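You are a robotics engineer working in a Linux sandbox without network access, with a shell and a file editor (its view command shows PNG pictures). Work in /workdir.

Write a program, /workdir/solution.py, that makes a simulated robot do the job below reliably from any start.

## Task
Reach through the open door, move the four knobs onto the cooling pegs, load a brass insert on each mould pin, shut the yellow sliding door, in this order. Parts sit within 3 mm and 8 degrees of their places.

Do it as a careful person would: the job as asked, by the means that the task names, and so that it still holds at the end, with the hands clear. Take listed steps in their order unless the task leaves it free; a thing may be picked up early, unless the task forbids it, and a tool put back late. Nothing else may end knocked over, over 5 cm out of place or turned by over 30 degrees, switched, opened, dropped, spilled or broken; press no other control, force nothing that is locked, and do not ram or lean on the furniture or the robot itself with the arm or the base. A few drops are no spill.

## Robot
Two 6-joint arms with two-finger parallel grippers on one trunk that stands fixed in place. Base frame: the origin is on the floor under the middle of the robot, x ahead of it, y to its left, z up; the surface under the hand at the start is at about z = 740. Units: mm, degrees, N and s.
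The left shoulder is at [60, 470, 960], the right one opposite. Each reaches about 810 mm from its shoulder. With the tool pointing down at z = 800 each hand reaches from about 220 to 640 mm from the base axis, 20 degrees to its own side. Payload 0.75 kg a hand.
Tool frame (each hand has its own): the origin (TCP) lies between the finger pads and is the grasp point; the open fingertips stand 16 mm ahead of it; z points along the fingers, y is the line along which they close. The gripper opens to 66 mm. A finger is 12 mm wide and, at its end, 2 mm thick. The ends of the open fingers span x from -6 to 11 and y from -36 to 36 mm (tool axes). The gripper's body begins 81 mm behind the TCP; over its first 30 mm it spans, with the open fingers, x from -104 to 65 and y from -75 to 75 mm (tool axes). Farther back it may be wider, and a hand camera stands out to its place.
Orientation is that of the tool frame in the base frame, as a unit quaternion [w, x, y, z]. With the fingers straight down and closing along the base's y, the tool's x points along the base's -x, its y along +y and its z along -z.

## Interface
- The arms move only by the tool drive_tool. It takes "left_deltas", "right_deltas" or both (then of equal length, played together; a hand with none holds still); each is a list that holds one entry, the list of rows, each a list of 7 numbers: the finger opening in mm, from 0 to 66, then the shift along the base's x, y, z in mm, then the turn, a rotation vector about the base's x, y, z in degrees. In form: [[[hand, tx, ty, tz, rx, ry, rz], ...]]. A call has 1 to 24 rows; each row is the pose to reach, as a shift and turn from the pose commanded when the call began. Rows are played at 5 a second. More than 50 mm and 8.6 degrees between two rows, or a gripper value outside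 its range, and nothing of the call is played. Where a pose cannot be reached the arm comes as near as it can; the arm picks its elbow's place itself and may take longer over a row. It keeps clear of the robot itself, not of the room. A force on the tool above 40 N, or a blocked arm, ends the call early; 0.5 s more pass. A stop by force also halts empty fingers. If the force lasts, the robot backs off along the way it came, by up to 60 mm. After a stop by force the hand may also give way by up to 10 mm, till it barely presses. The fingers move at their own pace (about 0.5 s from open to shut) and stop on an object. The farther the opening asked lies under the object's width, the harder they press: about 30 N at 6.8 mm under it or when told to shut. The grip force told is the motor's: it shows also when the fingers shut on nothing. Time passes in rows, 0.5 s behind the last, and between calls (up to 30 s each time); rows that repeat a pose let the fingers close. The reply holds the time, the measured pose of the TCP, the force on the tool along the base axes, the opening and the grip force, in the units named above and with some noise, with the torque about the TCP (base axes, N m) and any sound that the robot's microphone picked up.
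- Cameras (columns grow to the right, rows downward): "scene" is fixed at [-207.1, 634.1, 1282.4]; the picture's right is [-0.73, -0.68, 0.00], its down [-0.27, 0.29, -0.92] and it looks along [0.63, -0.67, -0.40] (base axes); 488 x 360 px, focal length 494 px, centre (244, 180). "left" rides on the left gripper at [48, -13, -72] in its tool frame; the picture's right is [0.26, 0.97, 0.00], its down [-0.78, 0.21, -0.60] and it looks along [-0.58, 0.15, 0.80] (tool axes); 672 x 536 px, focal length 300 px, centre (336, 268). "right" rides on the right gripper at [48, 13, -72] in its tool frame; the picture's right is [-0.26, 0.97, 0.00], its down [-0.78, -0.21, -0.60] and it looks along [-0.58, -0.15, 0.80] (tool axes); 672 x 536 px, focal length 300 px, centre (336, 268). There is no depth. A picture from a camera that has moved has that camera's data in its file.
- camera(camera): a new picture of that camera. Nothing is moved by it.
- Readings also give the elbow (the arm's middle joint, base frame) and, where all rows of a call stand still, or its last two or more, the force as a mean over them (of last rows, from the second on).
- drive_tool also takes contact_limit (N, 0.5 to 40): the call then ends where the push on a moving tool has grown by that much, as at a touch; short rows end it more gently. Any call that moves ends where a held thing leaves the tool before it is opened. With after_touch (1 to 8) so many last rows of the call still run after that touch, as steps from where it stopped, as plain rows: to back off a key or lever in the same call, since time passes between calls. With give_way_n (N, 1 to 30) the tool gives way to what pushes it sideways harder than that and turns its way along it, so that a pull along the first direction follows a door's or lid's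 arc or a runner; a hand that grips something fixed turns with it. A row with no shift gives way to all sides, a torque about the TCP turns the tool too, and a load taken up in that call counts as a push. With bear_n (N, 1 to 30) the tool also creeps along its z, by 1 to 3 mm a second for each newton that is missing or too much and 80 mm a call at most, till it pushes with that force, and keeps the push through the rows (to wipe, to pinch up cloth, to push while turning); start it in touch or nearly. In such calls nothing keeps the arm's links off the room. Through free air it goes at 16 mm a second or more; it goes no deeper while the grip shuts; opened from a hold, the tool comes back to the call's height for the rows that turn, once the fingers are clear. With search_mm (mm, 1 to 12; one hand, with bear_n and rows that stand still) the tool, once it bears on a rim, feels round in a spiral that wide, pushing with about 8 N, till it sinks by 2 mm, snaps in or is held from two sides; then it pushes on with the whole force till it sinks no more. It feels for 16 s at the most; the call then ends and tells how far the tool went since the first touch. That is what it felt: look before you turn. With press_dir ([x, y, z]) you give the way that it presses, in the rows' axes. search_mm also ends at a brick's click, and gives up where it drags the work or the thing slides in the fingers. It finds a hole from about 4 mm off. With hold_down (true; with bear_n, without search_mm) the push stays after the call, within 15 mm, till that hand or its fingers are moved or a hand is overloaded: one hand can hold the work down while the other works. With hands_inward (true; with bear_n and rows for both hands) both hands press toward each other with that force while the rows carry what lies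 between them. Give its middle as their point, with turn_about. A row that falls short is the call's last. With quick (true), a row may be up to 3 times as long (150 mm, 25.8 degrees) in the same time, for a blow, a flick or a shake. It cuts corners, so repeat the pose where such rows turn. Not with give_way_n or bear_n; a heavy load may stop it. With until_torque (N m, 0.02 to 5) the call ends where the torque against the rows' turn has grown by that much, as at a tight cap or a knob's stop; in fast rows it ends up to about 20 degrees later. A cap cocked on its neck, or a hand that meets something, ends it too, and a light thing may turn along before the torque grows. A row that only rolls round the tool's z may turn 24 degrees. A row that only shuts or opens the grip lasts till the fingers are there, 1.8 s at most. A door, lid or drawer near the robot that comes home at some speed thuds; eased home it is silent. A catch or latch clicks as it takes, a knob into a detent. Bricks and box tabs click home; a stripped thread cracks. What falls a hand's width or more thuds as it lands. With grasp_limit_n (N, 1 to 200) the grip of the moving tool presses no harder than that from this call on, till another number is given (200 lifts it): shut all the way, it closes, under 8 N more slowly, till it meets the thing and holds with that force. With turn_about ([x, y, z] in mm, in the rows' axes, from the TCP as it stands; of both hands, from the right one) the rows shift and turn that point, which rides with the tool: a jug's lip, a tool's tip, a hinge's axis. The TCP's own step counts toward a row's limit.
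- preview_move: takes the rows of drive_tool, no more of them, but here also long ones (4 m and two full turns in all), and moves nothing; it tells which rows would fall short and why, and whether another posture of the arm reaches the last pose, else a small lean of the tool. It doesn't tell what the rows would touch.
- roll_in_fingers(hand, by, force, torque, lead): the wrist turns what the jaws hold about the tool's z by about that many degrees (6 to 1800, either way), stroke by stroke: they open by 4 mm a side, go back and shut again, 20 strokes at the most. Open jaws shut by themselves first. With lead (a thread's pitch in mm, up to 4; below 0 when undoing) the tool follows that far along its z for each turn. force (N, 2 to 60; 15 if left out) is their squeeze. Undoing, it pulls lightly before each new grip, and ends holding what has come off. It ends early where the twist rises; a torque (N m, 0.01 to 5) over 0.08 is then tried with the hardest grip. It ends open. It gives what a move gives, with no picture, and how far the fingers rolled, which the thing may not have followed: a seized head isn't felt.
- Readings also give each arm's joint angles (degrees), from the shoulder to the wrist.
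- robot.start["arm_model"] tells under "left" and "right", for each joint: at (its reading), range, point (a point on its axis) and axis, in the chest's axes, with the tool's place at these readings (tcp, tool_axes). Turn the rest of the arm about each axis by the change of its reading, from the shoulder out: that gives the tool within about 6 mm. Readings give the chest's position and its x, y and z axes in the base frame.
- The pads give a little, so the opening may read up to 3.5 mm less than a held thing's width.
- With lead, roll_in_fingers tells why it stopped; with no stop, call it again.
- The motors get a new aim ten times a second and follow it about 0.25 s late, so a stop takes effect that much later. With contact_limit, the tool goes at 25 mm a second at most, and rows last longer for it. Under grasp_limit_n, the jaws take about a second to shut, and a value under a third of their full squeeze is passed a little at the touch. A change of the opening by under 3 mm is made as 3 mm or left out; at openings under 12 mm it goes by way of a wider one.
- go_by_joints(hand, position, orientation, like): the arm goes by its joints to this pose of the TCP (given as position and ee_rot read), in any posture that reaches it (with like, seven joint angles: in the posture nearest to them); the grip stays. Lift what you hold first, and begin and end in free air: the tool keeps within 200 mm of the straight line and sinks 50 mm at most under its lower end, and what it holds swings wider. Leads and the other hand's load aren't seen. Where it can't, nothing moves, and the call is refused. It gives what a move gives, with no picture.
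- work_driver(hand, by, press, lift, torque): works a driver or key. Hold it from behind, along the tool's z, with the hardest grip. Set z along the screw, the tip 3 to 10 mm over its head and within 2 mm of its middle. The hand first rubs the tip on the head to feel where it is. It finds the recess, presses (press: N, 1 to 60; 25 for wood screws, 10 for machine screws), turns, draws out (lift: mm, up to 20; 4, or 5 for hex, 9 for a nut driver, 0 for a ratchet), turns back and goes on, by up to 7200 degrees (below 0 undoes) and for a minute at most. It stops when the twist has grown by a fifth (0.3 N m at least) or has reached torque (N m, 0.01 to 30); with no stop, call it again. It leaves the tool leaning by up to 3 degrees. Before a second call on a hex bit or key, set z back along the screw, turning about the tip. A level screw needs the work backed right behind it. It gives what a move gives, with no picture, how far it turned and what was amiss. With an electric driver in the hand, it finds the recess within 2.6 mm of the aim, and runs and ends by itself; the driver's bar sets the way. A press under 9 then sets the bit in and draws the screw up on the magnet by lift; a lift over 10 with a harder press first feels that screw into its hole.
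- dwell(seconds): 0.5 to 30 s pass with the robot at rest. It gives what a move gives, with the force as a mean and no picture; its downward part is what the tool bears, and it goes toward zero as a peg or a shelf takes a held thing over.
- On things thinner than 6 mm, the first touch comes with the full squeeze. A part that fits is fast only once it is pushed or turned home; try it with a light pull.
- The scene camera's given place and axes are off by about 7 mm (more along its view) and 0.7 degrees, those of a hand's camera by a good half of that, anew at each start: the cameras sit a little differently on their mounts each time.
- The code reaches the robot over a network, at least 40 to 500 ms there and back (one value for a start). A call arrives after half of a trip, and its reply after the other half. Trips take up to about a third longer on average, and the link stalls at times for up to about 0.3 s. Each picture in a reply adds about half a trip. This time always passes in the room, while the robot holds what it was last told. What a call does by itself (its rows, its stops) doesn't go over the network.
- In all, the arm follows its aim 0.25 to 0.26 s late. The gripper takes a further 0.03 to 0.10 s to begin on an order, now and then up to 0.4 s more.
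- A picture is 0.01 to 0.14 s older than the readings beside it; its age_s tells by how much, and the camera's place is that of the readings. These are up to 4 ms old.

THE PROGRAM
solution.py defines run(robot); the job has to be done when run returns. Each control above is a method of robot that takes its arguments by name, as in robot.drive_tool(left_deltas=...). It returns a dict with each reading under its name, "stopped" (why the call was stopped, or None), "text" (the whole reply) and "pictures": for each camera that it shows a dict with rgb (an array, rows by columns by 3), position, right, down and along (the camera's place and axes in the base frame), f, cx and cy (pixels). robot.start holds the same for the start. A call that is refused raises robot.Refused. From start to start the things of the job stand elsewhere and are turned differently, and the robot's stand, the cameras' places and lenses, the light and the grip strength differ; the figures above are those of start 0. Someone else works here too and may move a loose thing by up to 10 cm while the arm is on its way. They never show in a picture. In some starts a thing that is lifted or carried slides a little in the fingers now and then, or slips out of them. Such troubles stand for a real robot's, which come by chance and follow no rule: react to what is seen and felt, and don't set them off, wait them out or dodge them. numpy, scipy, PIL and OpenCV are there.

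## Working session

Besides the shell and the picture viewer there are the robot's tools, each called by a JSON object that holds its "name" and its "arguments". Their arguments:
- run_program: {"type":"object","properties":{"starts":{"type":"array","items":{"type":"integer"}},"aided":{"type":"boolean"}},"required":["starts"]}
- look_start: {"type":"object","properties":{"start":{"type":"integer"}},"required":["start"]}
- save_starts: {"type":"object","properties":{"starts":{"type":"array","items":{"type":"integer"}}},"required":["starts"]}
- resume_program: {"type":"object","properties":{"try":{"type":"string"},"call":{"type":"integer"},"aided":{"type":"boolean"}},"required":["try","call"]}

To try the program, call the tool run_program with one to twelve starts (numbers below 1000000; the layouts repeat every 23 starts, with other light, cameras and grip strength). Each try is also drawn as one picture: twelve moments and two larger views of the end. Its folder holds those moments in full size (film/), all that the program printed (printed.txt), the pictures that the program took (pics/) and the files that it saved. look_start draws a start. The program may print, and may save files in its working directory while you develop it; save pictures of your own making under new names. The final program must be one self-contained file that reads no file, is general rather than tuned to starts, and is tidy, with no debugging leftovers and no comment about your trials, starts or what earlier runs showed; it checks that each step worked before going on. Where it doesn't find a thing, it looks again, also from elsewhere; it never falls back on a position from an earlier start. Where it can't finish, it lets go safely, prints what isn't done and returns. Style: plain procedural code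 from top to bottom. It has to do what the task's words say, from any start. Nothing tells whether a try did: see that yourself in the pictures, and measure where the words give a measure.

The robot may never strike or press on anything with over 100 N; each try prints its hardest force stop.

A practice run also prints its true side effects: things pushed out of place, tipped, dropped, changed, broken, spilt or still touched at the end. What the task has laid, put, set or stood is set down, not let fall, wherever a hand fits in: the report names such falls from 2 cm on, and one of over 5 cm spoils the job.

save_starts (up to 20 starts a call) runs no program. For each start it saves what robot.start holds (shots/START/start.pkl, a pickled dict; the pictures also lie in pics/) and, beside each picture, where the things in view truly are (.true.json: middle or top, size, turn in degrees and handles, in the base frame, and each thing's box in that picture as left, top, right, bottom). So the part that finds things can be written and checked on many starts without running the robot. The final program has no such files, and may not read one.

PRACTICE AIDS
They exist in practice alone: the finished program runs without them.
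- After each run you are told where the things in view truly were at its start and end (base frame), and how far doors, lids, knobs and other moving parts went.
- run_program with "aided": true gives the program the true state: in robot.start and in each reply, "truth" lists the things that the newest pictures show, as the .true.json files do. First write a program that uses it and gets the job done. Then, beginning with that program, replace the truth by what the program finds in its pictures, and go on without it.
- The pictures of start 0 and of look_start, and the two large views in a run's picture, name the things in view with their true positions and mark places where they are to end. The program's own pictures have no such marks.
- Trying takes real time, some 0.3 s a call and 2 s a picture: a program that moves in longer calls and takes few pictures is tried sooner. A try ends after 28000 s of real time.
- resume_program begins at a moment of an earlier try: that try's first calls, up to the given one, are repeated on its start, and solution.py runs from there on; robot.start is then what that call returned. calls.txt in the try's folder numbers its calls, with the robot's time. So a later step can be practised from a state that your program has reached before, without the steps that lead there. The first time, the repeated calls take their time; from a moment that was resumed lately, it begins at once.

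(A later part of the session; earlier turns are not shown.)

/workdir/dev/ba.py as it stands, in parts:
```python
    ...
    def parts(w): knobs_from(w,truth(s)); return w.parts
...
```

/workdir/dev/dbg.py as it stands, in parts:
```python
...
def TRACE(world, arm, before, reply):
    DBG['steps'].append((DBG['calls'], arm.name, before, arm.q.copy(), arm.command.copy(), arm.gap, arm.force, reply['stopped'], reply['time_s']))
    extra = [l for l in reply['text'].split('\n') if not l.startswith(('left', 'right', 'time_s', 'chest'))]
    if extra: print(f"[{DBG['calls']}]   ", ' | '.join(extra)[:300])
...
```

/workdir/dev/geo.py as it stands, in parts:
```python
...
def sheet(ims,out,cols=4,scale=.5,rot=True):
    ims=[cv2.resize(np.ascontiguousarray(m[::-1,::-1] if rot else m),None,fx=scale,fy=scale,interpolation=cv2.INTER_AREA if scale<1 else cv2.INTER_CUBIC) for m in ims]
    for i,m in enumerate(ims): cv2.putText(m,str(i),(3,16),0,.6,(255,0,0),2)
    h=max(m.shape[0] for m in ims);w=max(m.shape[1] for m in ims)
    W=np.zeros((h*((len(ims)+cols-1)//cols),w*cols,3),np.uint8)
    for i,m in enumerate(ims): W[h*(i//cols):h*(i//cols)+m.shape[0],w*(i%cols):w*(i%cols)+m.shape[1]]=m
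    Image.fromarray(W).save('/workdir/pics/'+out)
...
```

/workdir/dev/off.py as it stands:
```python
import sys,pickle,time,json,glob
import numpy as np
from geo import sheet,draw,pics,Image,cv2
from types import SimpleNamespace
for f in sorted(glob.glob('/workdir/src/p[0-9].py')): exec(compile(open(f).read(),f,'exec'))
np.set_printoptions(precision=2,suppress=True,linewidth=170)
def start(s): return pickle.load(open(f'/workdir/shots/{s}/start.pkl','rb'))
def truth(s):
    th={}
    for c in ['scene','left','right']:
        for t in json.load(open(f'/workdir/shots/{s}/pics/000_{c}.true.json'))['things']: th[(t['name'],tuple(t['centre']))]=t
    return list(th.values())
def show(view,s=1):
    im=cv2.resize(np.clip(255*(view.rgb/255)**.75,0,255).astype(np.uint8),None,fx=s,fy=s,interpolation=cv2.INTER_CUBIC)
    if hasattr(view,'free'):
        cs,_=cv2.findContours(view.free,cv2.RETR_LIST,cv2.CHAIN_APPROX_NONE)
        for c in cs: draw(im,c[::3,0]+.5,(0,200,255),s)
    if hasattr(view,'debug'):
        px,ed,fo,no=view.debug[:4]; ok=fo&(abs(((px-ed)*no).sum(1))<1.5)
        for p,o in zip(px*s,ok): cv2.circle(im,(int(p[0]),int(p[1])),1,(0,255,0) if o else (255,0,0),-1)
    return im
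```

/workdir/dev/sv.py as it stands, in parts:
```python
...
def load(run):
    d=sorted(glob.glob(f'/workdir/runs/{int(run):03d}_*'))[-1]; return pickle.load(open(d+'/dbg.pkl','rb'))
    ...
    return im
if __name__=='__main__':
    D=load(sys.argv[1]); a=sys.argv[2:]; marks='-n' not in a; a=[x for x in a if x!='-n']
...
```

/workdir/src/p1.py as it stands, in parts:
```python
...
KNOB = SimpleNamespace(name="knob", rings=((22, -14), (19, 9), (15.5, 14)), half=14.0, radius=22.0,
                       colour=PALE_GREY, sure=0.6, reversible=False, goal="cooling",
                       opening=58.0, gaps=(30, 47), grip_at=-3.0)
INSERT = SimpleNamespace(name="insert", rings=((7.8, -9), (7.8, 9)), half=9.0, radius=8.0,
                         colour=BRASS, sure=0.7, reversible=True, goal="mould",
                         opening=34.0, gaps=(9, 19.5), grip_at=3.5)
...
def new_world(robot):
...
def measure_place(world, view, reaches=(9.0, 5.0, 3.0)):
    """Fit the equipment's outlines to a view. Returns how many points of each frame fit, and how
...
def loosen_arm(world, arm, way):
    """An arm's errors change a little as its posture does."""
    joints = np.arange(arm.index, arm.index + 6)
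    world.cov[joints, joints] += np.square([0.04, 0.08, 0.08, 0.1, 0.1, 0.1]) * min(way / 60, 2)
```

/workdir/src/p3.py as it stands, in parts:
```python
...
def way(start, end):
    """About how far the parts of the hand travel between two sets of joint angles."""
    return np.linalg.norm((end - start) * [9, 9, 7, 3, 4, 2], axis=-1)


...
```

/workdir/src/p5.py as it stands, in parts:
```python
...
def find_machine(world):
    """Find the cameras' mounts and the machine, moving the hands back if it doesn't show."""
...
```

```bash
cd /workdir && sed -i "s/'time_s', 'chest'))\]/'time_s', 'chest', 'stops so far')) or 'stopped' in l]/" dev/dbg.py && grep -v "stops so far: [0-9]*$" runs/011_start6/printed.txt | head -170
```

```text
[0] view 0 left 233/340 121/173 77/93 152/152 106/137 K2 I4
[0] view 1 right 276/411 99/161 184/184 83/89 21/21 K4 I4
[0] job left knob [452.1  10.2 849. ] [0. 0. 1.] ('cooling', (-193.0, -85.0, 752.0))
[4] view 2 left 124/187 159/169 0/0 0/0 0/0 K4 I4
[8] at grip [-0.   0.3  0.6]
[9] view 3 left 98/158 121/142 0/0 0/0 0/0 K4 I4
[11] gap 41.5 [3.7 0.1 7.4]
[13] view 4 left 112/174 121/126 0/0 0/0 0/0 K4 I4 held [3.7 0.5 7.3] -14.9 0.0 score 0.55 shown 0.77 ERR [ 1.1 -1.5 -0.2] tilt 1 1
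[16] view 5 left 40/55 8/8 79/82 0/0 0/0 K4 I4 held [3.6 0.8 7.6] -15.2 0.0 score 0.35 shown 0.80 ERR [ 0.5 -1.2 -0.5] tilt 1 1
[18] view 6 left 32/43 2/2 79/86 0/0 0/0 K4 I4 held [3.7 0.9 7.7] -15.3 -0.0 score 0.38 shown 0.80 ERR [ 0.4 -1.2 -0.1] tilt 0 1
[18] lower [  0.3  -0.7 -27.9] 0
[19] lower [  1.9  -1.6 -19.2] 0
[20] lower [  0.6   0.4 -17.5] 0
[21] lower [ -1.1   0.7 -15.5] 0
[22] lower [  0.4  -1.4 -13.1] 0
[23] lower [ 0.6 -0.1 -8.1] 0
[24] lower [ 0.4  0.4 -7.3] 1
[25] lower [ 0.   0.3 -4.5] 0
[26] lower [ 0.3  0.3 -0.8] 0
[30] view 7 left 38/53 5/6 105/118 0/0 0/0 K4 I4
[30] job left knob [511.3  27.  849. ] [-0. -0.  1.] ('cooling', (-193.0, -155.0, 752.0))
[33] view 8 left 42/56 78/88 0/0 0/0 0/0 K4 I4
[37] at grip [ 0.4  0.8 -1.2]
[38] view 9 left 33/36 73/75 0/0 0/0 0/0 K4 I4
[40] gap 39.8 [2.1 0.6 9.6]
[42] view 10 left 44/56 89/98 0/0 0/0 0/0 K4 I4 held [ 1.5 -0.2  9.2] -29.7 0.0 score 0.58 shown 0.77 ERR [ 1.  -1.5  0.2] tilt 1 0
[45] view 11 left 17/34 0/0 47/47 0/0 0/0 K4 I4 held [1.6 0.1 9.2] -29.8 -0.1 score 0.12 shown 0.73 ERR [-0.7 -0.3  0.8] tilt 1 4
[47] view 12 left 14/27 0/0 34/38 0/0 0/0 K4 I4 held [2.1 0.1 8.9] -29.2 -0.1 score 0.31 shown 0.75 ERR [-0.9 -0.5  0.9] tilt 1 4
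[47] lower [ -1.9   0.6 -26.9] 0
[48] lower [ -0.4  -0.2 -21.6] 0
[49] lower [  1.1  -0.8 -15.9] 0
[50] lower [ -0.6   0.7 -16.4] 0
[51] lower [ -1.2   1.3 -15.9] 1
[52] lower [ -0.4   0.5 -15.7] 0
[53] lower [  1.7  -1.3 -12.3] 0
[54] lower [ 1.4 -0.7 -6.4] 0
[55] lower [ 1.4 -1.1 -3.9] 0
[56] lower [ 1.3 -0.4 -2.7] 0
[57] lower [ 1.1  0.1 -2.2] 1
[58] lower [ 0.7  0.2 -1.4] 2
[62] view 13 left 13/26 0/0 74/84 0/0 0/0 K4 I4
Setback: the knob is not where it was put.
[64] job right knob [510.3 -59.8 849.2] [-0.  0.  1.] ('cooling', (-193.0, -225.0, 752.0))
[71] view 14 right 47/99 9/80 0/0 0/0 0/0 K3 I4
Setback: the knob lies otherwise than it seemed.
[74] job right knob [426.7 -58.8 849. ] [-0. -0.  1.] ('cooling', (-193.0, -155.0, 752.0))
[77] view 15 right 120/174 67/216 4/13 0/9 33/138 K3 I4
Setback: the knob lies otherwise than it seemed.
[79] job right knob [425.7 -51.1 849. ] [ 0. -0.  1.] ('cooling', (-193.0, -155.0, 752.0))
[81] view 16 right 131/190 172/232 0/0 26/41 1/92 K3 I4
[94] at grip [-0.5 -0.8 -2. ]
[95] view 17 right 129/169 176/225 0/0 5/9 1/84 K3 I4
[97] gap 42.0 [ 3.3  1.6 10.2]
[99] view 18 right 103/106 168/195 0/0 9/34 0/0 K3 I4 held [3.7 0.1 5.2] -31.7 -0.1 score 0.38 shown 0.78 ERR [-3.4  2.   5.1] tilt 28 1
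[103] view 19 right 0/0 0/0 5/67 0/0 0/0 K3 I4 held [4.  0.1 5.5] -32.4 -0.0 score 0.24 shown 0.77 ERR [-6.8  1.4  8. ] tilt 2 29
[105] view 20 right 0/0 0/0 1/49 0/0 0/0 K2 I4 held [ 3.9 -0.2  5.5] -32.6 0.2 score 0.22 shown 0.78 ERR [-2.7  3.6  4.5] tilt 1 0
[105] lower [  1.3  -0.2 -33.5] 0
[106] lower [ -1.4  -3.8 -32.5] 0
[107] lower [ -1.1  -4.3 -28.8] 0
[108] lower [ -0.1  -3.7 -24.7] 0
[109] lower [  0.2  -3.6 -20.2] 0
[110] lower [  0.2  -3.5 -20. ] 1
[111] lower [ -0.3  -3.6 -18.9] 0
[112] lower [ -0.2  -3.6 -17.8] 0
[113] lower [ -0.1  -3.5 -16.3] 0
[114] lower [ -0.1  -3.3 -16.3] 0
[115] lower [ -0.   -3.2 -16.2] 0
[116] lower [  0.1  -3.1 -16.2] 0
[117] lower [  0.4  -3.1 -16.1] 0
[118] lower [  0.5  -3.  -15.9] 0
[119] lower [  0.6  -2.9 -15.9] 0
[120] lower [  0.7  -2.7 -16.1] 0
[121] lower [  1.   -2.6 -16.1] 0
[122] lower [  1.5  -2.4 -16. ] 0
[123] lower [  6.2  -1.5 -16.1] 0
[124] lower [  6.5  -1.2 -16.5] 0
[125] lower [  6.5  -1.2 -16. ] 0
[126] lower [  6.3  -1.2 -15.9] 0
[127] lower [  6.3  -1.2 -15.8] 0
[128]    stops so far: 1 | stopped in row 4 (right hand): the arm was blocked; the commanded pose is now the measured one
Setback: the right arm was stopped: stopped in row 4 (right hand): the arm was blocked; the commanded pose is now the measured one.
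[135] view 21 right 11/23 0/0 9/39 0/0 0/0 K2 I4 held [4.  0.  5.3] -32.7 0.2 score 0.05 shown 0.73 ERR [  0.7  -3.1 -12.1] tilt 1 4
[137] view 22 right 10/20 0/0 8/26 0/0 0/0 K2 I4 held [3.9 0.3 5.5] -32.4 0.1 score 0.04 shown 0.73 ERR [  1.4  -3.7 -12.4] tilt 1 3
[137] lower [ -0.8   0.7 -25.6] 0
[138] lower [ -1.2   2.2 -18.4] 0
[139] lower [ -1.3   2.1 -18.2] 0
[140] lower [ -1.4   1.9 -18.1] 0
[141] lower [ -1.4   1.6 -17.9] 0
[142] lower [ -1.5   1.6 -17.8] 0
[143] lower [ -1.7   1.5 -17.7] 0
[144] lower [ -1.8   1.7 -17.3] 0
[145] lower [ -1.8   1.6 -17.3] 0
[146] lower [ -1.8   1.6 -17.4] 0
[147] lower [ -1.8   1.5 -17.3] 0
[148] lower [ -1.8   1.5 -17.3] 0
[149] lower [ -1.8   1.5 -17.3] 0
[150] lower [ -1.8   1.5 -17.3] 0
[151] lower [ -1.8   1.5 -17.3] 0
[152] lower [ -1.8   1.5 -17.3] 0
[153] lower [ -1.8   1.4 -17.3] 0
[154] lower [ -1.8   1.4 -17.3] 1
[155] lower [ -1.8   1.4 -17.3] 2
[156] lower [ -1.8   1.4 -17.3] 3
[157] lower [ -1.8   1.4 -17.3] 4
[158] lower [ -1.8   1.5 -17.3] 5
[161] view 23 right 9/22 0/0 11/40 0/0 0/0 K2 I4 held [-9.   0.5 -0.8] -15.0 0.1 score 0.17 shown 0.70 ERR [  3.3 -10.8  -0.5] tilt 16 5
[161] lower [ -7.9  12.5 -54.1] 0
[162] lower [ -6.   -2.5 -58. ] 1
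[163] lower [ -0.7   0.7 -51.7] 0
[164] lower [ -0.4  -0.1 -45.2] 0
[165] lower [ -0.2  -1.6 -43.8] 0
[166] lower [  0.4  -4.7 -39.5] 0
[167] lower [  0.3  -5.  -38.6] 0
[168] lower [  0.3  -5.1 -38.4] 1
[169] lower [  0.5  -4.7 -37.1] 0
[170] lower [  0.2  -3.3 -32.4] 0
[171] lower [  0.4  -1.  -22.3] 0
[172]    stops so far: 2, the hardest at 40 N | stopped in row 3 (right hand): the force on the tool passed its limit at 40 N (the readings are from after the stop); the commanded pose is now the measured one
Setback: the right arm was stopped: stopped in row 3 (right hand): the force on the tool passed its limit at 40 N (the readings are from after the stop); the commanded pose is now the measured one.
[173]    stops so far: 2, the hardest at 40 N
[174]    stops so far: 2, the hardest at 40 N
Setback: there is no place for the knob.
[175]    stops so far: 2, the hardest at 40 N
Setback: there is no place for the knob.
[176]    stops so far: 2, the hardest at 40 N
Setback: there is no place for the knob.
[177]    stops so far: 2, the hardest at 40 N
Setback: there is no place for the knob.
[178]    stops so far: 2, the hardest at 40 N
Setback: there is no place for the knob.
[179]    stops so far: 2, the hardest at 40 N
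Setback: there is no place for the knob.
[180]    stops so far: 2, the hardest at 40 N
Setback: there is no place for the knob.
[181]    stops so far: 2, the hardest at 40 N
Setback: there is no place for the knob.
[182]    stops so far: 2, the hardest at 40 N
Setback: there is no place for the knob.
[183]    stops so far: 2, the hardest at 40 N
Setback: there is no place for the knob.
[184]    stops so far: 2, the hardest at 40 N
Not done: not all knobs are on their pins.
real 143 cpu 21
```

View /workdir/runs/011_start6/film.png

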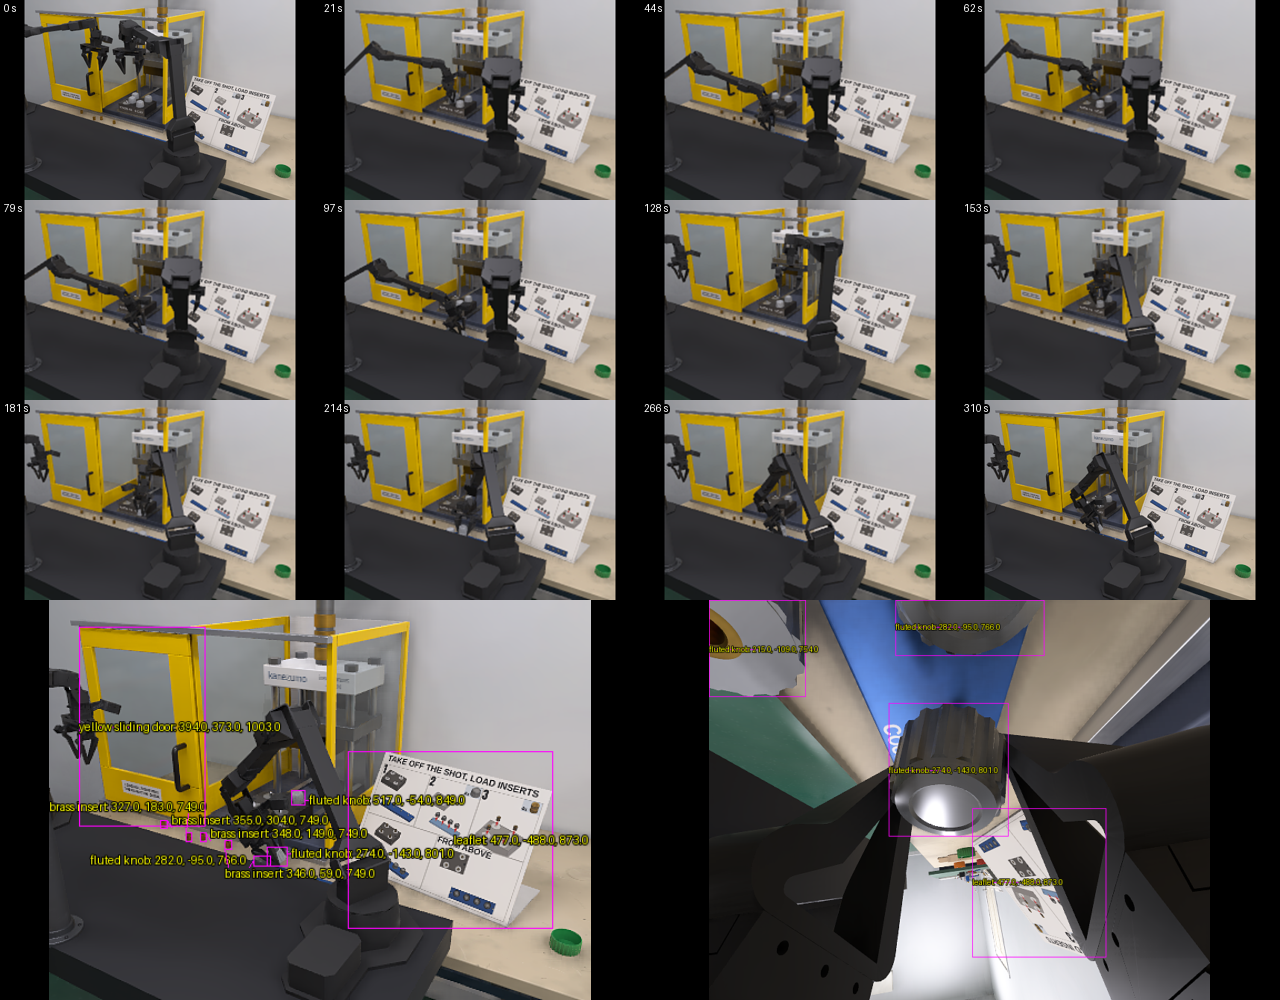

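```bash
cd /workdir/dev && python3 sv.py 11 11 13 1 14 15 16 | grep -v "  T "
```

```text
11 call 45 left gap 39.4 state [ 0.3 -0.  -0.4  1.   0.6 -2.  -1.4  3.8  0.8 -0.2 -0.1  0.2] [468.4 -15.7  -0.1  -0.2   0.   -0.   -0.3  -0.4  -0.    0.   -0.2  -0.    0.2  -0.3   0. ]
     held knob [ 274.5 -168.8  815. ] -> [ 274.7 -168.6  814.8] [0.02, 0.01, 1.0] 0.12 0.73
13 call 62 left gap 53.4 state [ 0.3 -0.1 -0.4  0.9  0.7 -1.9 -1.4  3.8  0.7 -0.2 -0.1  0.2] [468.4 -15.7  -0.1  -0.2   0.   -0.   -0.3  -0.4  -0.    0.   -0.2  -0.    0.2  -0.3   0. ]
     check knob [ 273.9 -170.8  767.3] -> [ 275.7 -171.2  766.2] [0.0, -0.01, 1.0] 0.35 1.00
1 call 0 right gap 66.0 state [ 1.3 -0.4 -0.6 -3.2  2.  -1.7 -3.1 -4.4  2.1  0.  -0.1 -0.6] [467.5 -12.6   1.1   0.8   0.1  -0.    0.3  -0.1   0.    0.1  -0.   -0.    0.2  -0.3   0. ]
     check insert [337.7  54.1 749. ] -> [337.4  54.2 749. ] [-0.0, -0.0, 1.0] 1.34 1.00
     find knob [426.3 -58.4 849. ] -> [427.8 -57.1 849. ] [-0.0, 0.0, 1.0] 0.87 1.00
     find knob [510.3 -56.8 849. ] -> [511.3 -55.4 849. ] [-0.0, -0.0, 1.0] 0.94 1.00
     find insert [ 424.6 -234.5  749. ] -> [ 432.2 -230.1  749. ] [-0.0, -0.0, 1.0] 0.54 0.30
     find insert [ 430.7 -237.4  749. ] -> [ 433.5 -231.1  749. ] [-0.0, -0.0, 1.0] 0.56 0.32
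14 call 71 right gap 58.0 state [ 1.5  0.2 -0.9 -2.9  1.9  0.1 -3.  -4.2  2.3  0.2 -0.3 -0.5] [469.2 -14.7  -0.    0.2  -0.2   0.   -0.3  -0.5  -0.    0.   -0.3  -0.    0.2  -0.3   0. ]
     check knob [511.2 -58.8 849.2] -> [513.7 -51.5 849. ] [-0.01, 0.0, 1.0] 0.66 1.00
15 call 77 right gap 58.0 state [ 1.6 -0.2 -0.1 -2.9  2.2 -0.3 -3.  -3.7  2.5  0.5 -0.3 -0.4] [468.9 -14.6  -0.1  -0.3   0.4  -0.   -0.   -0.5  -0.1   0.1  -0.3  -0.    0.6   1.    0. ]
     check knob [426.3 -58.6 849. ] -> [425.7 -51.1 849. ] [0.0, -0.0, 1.0] 0.50 1.00
     check insert [342.2 144.9 749. ] -> [342.3 148.8 749. ] [-0.0, -0.0, 1.0] 1.11 1.00
     check insert [321.3 178.6 749. ] -> [328.1 184.  749. ] [0.0, 0.0, 1.0] 0.08 1.00
     check insert [350.1 300.  749. ] -> [349.9 301.1 749. ] [-0.0, 0.0, 1.0] 1.13 1.00
     find knob [496.   42.4 849. ] -> [508.4  31.7 849. ] [-0.0, 0.0, 1.0] 0.46 0.47
     find insert [347.5 313.6 749. ] -> [349.1 306.3 747.8] [-0.19, 0.98, 0.0] 0.83 0.83
     find insert [335.2 169.7 749. ] -> [336.8 165.  749. ] [0.0, 0.0, 1.0] 0.45 0.68
     find insert [338.2 163.7 749. ] -> [336.9 160.8 749. ] [-0.0, -0.0, 1.0] 0.51 0.65
     find insert [353.4 286.6 749. ] -> [351.4 292.7 747.8] [-0.25, 0.97, -0.0] 0.55 0.73
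     find insert [341.5 310.7 749. ] -> [349.5 303.  748.9] [0.0, -0.0, 1.0] 1.04 1.00
     find insert [317.3 190.7 749. ] -> [321.3 182.7 749. ] [0.0, -0.0, 1.0] 0.79 0.60
     find insert [344.5 289.7 749. ] -> [349.9 300.2 749.1] [0.0, 0.0, 1.0] 1.09 1.00
16 call 81 right gap 58.0 state [ 1.4 -0.8  0.3 -3.1  2.7 -0.5 -2.9 -3.4  2.5  0.7 -0.4 -0.3] [469.  -14.1  -0.2  -0.2   1.6  -0.1  -0.1  -1.1  -0.    0.5   1.3  -0.1   0.3   0.6   0. ]
     check knob [425.8 -50.6 849. ] -> [427.1 -54.6 849. ] [0.0, -0.0, 1.0] 0.77 1.00
```

View /workdir/pics/sv.png

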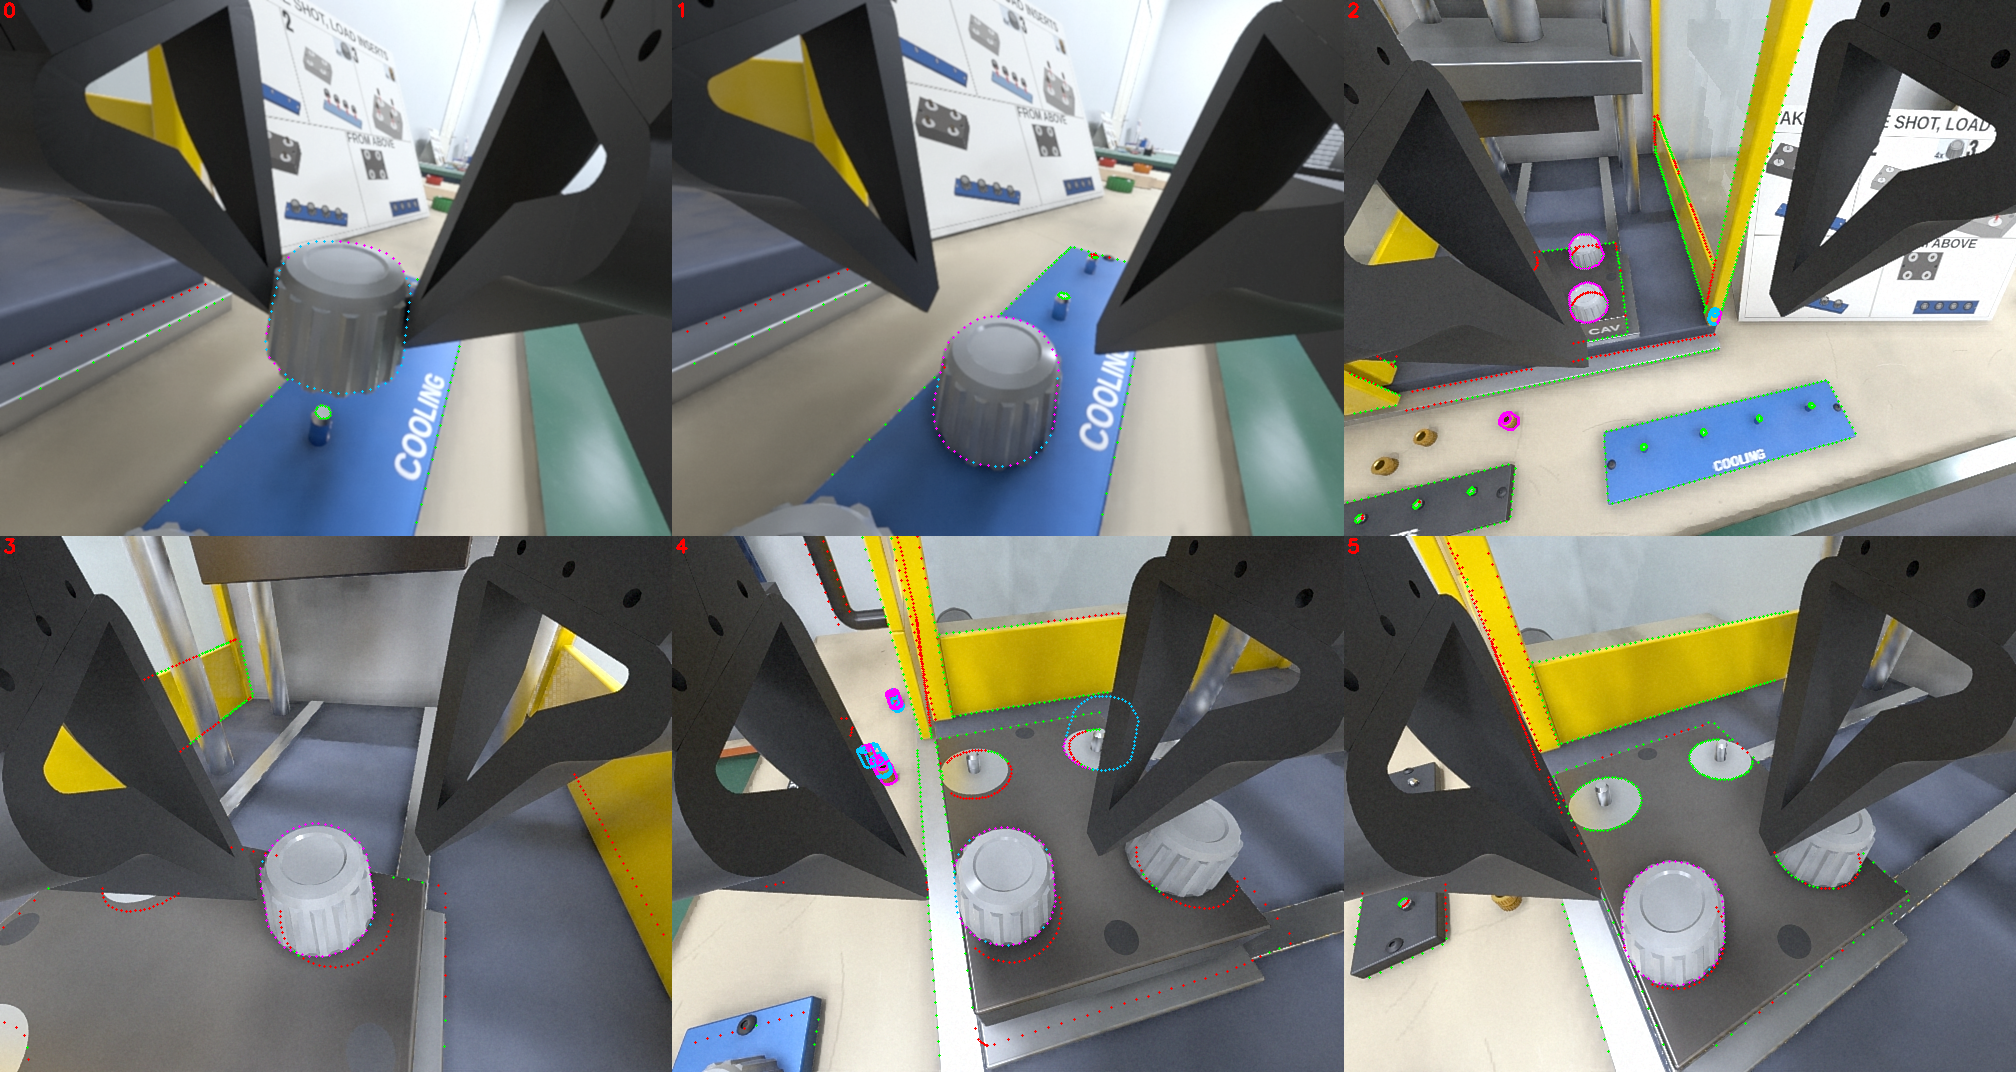

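```bash
cd /workdir && sed -n 296,312p src/p1.py && cat > dev/rp.py <<'EOF'
# replay the localisation of a logged run
from off import *
from sv import load
def mkview(w,v):
    arm=w.arms[v['arm']=='right']; raw=cv2.imdecode(v['jpg'],1)
    return SimpleNamespace(arm=arm,q=v['q'],gap=v['gap'],f=v['f'],centre=v['centre'],rgb=cv2.GaussianBlur(raw.astype(np.float32),(0,0),0.7))
def setparts(w,v):
    w.parts=[]
    for a in w.arms: a.held=None
    for k,c,ax,h in v['parts']:
        p=SimpleNamespace(kind=KNOB if k=='knob' else INSERT,centre=c.copy(),axis=ax.copy(),doubt=0,distance=np.inf,view=None); w.parts.append(p)
        if h: a=w.arms[v['arm']=='right']; a.held=p; a.grip=v['grip']
def replay(run,upto=999,each=None):
    D=load(run); w=new_world(SimpleNamespace(start=D['start'])); find_machine(w); out=[]
    for i,v in enumerate(D['views'][:upto]):
        if i<2: continue
        view=mkview(w,v); arm=view.arm
        for st in D['steps']:
            if D['views'][i-1]['call']<st[0]<=v['call']: loosen_arm(w,w.arms[st[1]=='right'],way(st[2],st[3]))
        arm.q=v['q']; setparts(w,v)
        if each: each(w,view,i,v)
        t=time.time(); view.support=measure_place(w,view); out.append(view)
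        print(i,v['arm'],' '.join(f'{a}/{b}' for a,b in view.support.values()),' | was',' '.join(f'{a}/{b}' for a,b in v['support'].values()),np.round(w.state[arm.index:arm.index+12],1).tolist(),np.round(w.state[24:27],1),'%.2f'%(time.time()-t))
    return w,out
if __name__=='__main__':
    w,out=replay(sys.argv[1])
    ids=[int(x) for x in sys.argv[2:]]
    if ids: sheet([show(out[i-2]) for i in ids],'sv.png',cols=3,scale=1 if len(ids)<=6 else .75)
EOF
cd dev && python3 rp.py 11
```

```text
                           axes=axes @ rotation(errors[9:]) @ view.arm.mount[1],
                           f=view.f, centre=view.centre, tool=(position, axes))


def fit_step(misses, estimate, prior, prior_cov, scale):
    """One robust Gauss-Newton step. misses(x) gives errors in units of their spread; those over
    scale count less and less. Returns the new estimate and its covariance."""
    now = misses(estimate)
    slope = np.array([(misses(estimate + 0.01 * d) - now) / 0.01 for d in np.eye(len(estimate))]).T
    stiffness = np.linalg.inv(prior_cov)
    step = np.zeros(len(estimate))
    for _ in range(6):
        weighted = slope.T / (1 + ((now + slope @ step) / scale) ** 2) ** 2
        cov = np.linalg.inv(weighted @ slope + stiffness)
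        step = cov @ (stiffness @ (prior - estimate) - weighted @ now)
    return estimate + step, cov

2 left 124/187 152/164 0/0 0/0 0/0  | was 124/187 159/169 0/0 0/0 0/0 [0.3, 0.2, -0.6, 1.1, 1.0, -1.9, -1.4, 3.9, 0.8, -0.1, -0.1, 0.2] [468.6 -15.7  -0. ] 0.04
3 left 97/158 120/139 0/0 0/0 0/0  | was 98/158 121/142 0/0 0/0 0/0 [0.3, 0.2, -0.6, 1.1, 0.9, -1.9, -1.4, 3.9, 0.7, -0.1, -0.1, 0.2] [469.  -15.9  -0. ] 0.04
4 left 111/173 124/129 0/0 0/0 0/0  | was 112/174 121/126 0/0 0/0 0/0 [0.3, 0.1, -0.5, 1.0, 0.9, -1.8, -1.4, 3.9, 0.7, -0.1, -0.1, 0.2] [468.7 -15.6  -0.1] 0.04
5 left 40/55 8/8 79/83 0/0 0/0  | was 40/55 8/8 79/82 0/0 0/0 [0.3, 0.1, -0.6, 1.0, 0.8, -1.8, -1.4, 3.8, 0.7, -0.1, -0.0, 0.2] [468.8 -15.8  -0. ] 0.03
6 left 32/43 2/2 78/85 0/0 0/0  | was 32/43 2/2 79/86 0/0 0/0 [0.3, 0.1, -0.6, 1.0, 0.8, -1.8, -1.5, 3.8, 0.7, -0.1, -0.0, 0.2] [468.9 -15.9  -0. ] 0.03
7 left 38/53 5/6 105/118 0/0 0/0  | was 38/53 5/6 105/118 0/0 0/0 [0.4, 0.1, -0.5, 1.0, 0.7, -1.8, -1.5, 3.8, 0.7, -0.1, -0.0, 0.2] [468.7 -15.8  -0. ] 0.03
8 left 42/56 80/88 0/0 0/0 0/0  | was 42/56 78/88 0/0 0/0 0/0 [0.3, 0.1, -0.4, 0.9, 0.8, -2.0, -1.4, 3.8, 0.7, -0.1, -0.0, 0.2] [468.6 -15.8  -0.1] 0.03
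9 left 33/36 72/75 0/0 0/0 0/0  | was 33/36 73/75 0/0 0/0 0/0 [0.3, 0.1, -0.4, 0.9, 0.8, -2.0, -1.4, 3.8, 0.7, -0.1, -0.1, 0.2] [468.6 -15.7  -0.1] 0.03
10 left 43/56 89/98 0/0 0/0 0/0  | was 44/56 89/98 0/0 0/0 0/0 [0.3, 0.1, -0.3, 0.9, 0.8, -2.0, -1.4, 3.8, 0.7, -0.1, -0.1, 0.2] [468.5 -15.7  -0.1] 0.03
11 left 17/34 0/0 48/48 0/0 0/0  | was 17/34 0/0 47/47 0/0 0/0 [0.3, -0.0, -0.4, 1.0, 0.6, -2.0, -1.4, 3.8, 0.8, -0.2, -0.1, 0.2] [468.4 -15.7  -0.1] 0.03
12 left 14/27 0/0 34/38 0/0 0/0  | was 14/27 0/0 34/38 0/0 0/0 [0.3, -0.1, -0.3, 0.9, 0.7, -1.9, -1.4, 3.8, 0.8, -0.2, -0.1, 0.2] [468.3 -15.6  -0.1] 0.03
13 left 13/26 0/0 74/84 0/0 0/0  | was 13/26 0/0 74/84 0/0 0/0 [0.3, -0.1, -0.3, 0.9, 0.7, -1.9, -1.4, 3.8, 0.7, -0.2, -0.1, 0.2] [468.4 -15.7  -0.1] 0.03
14 right 47/99 12/81 0/0 0/0 0/0  | was 47/99 9/80 0/0 0/0 0/0 [1.5, 0.1, -0.8, -2.9, 2.0, 0.2, -3.0, -4.2, 2.3, 0.2, -0.3, -0.5] [469.  -14.9  -0. ] 0.03
15 right 122/176 69/219 4/13 0/8 33/138  | was 120/174 67/216 4/13 0/9 33/138 [1.6, -0.3, -0.0, -2.9, 2.2, -0.3, -3.0, -3.7, 2.4, 0.5, -0.3, -0.4] [468.7 -14.8  -0.1] 0.05
16 right 131/190 172/229 0/0 26/41 0/92  | was 131/190 172/232 0/0 26/41 1/92 [1.4, -0.9, 0.4, -3.1, 2.6, -0.5, -3.0, -3.4, 2.5, 0.7, -0.4, -0.3] [468.8 -14.3  -0.2] 0.05
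17 right 129/169 175/224 0/0 5/9 1/84  | was 129/169 176/225 0/0 5/9 1/84 [1.3, -1.2, 0.9, -2.9, 2.5, -0.8, -2.9, -3.2, 2.5, 0.8, -0.4, -0.2] [469.  -14.1  -0.1] 0.05
18 right 103/106 155/183 0/0 9/34 0/0  | was 103/106 168/195 0/0 9/34 0/0 [1.3, -1.3, 1.1, -2.9, 2.4, -0.8, -2.9, -3.1, 2.4, 0.8, -0.5, -0.2] [468.7 -14.4  -0.2] 0.04
19 right 0/0 0/0 5/66 0/0 0/0  | was 0/0 0/0 5/67 0/0 0/0 [1.3, -1.2, 0.8, -2.8, 2.3, -0.8, -2.9, -3.2, 2.4, 0.8, -0.4, -0.2] [469.  -14.1  -0.1] 0.03
20 right 0/0 0/0 3/76 0/0 0/0  | was 0/0 0/0 1/49 0/0 0/0 [1.3, -1.1, 0.7, -2.9, 2.2, -0.8, -2.9, -3.2, 2.4, 0.8, -0.4, -0.2] [469.1 -14.   -0.1] 0.03
21 right 10/23 0/0 9/41 0/0 0/0  | was 11/23 0/0 9/39 0/0 0/0 [1.2, -1.4, 0.7, -3.3, 2.4, -0.7, -2.9, -3.2, 2.5, 0.8, -0.4, -0.2] [468.8 -14.2  -0.2] 0.03
22 right 9/20 0/0 9/26 0/0 0/0  | was 10/20 0/0 8/26 0/0 0/0 [1.1, -1.4, 0.7, -3.1, 2.4, -0.9, -2.9, -3.1, 2.5, 0.8, -0.4, -0.2] [468.8 -14.3  -0.2] 0.03
23 right 8/22 0/0 12/46 0/0 0/0  | was 9/22 0/0 11/40 0/0 0/0 [1.0, -1.4, 0.7, -3.2, 2.5, -0.9, -2.9, -3.1, 2.5, 0.8, -0.5, -0.2] [468.8 -14.3  -0.2] 0.03
```

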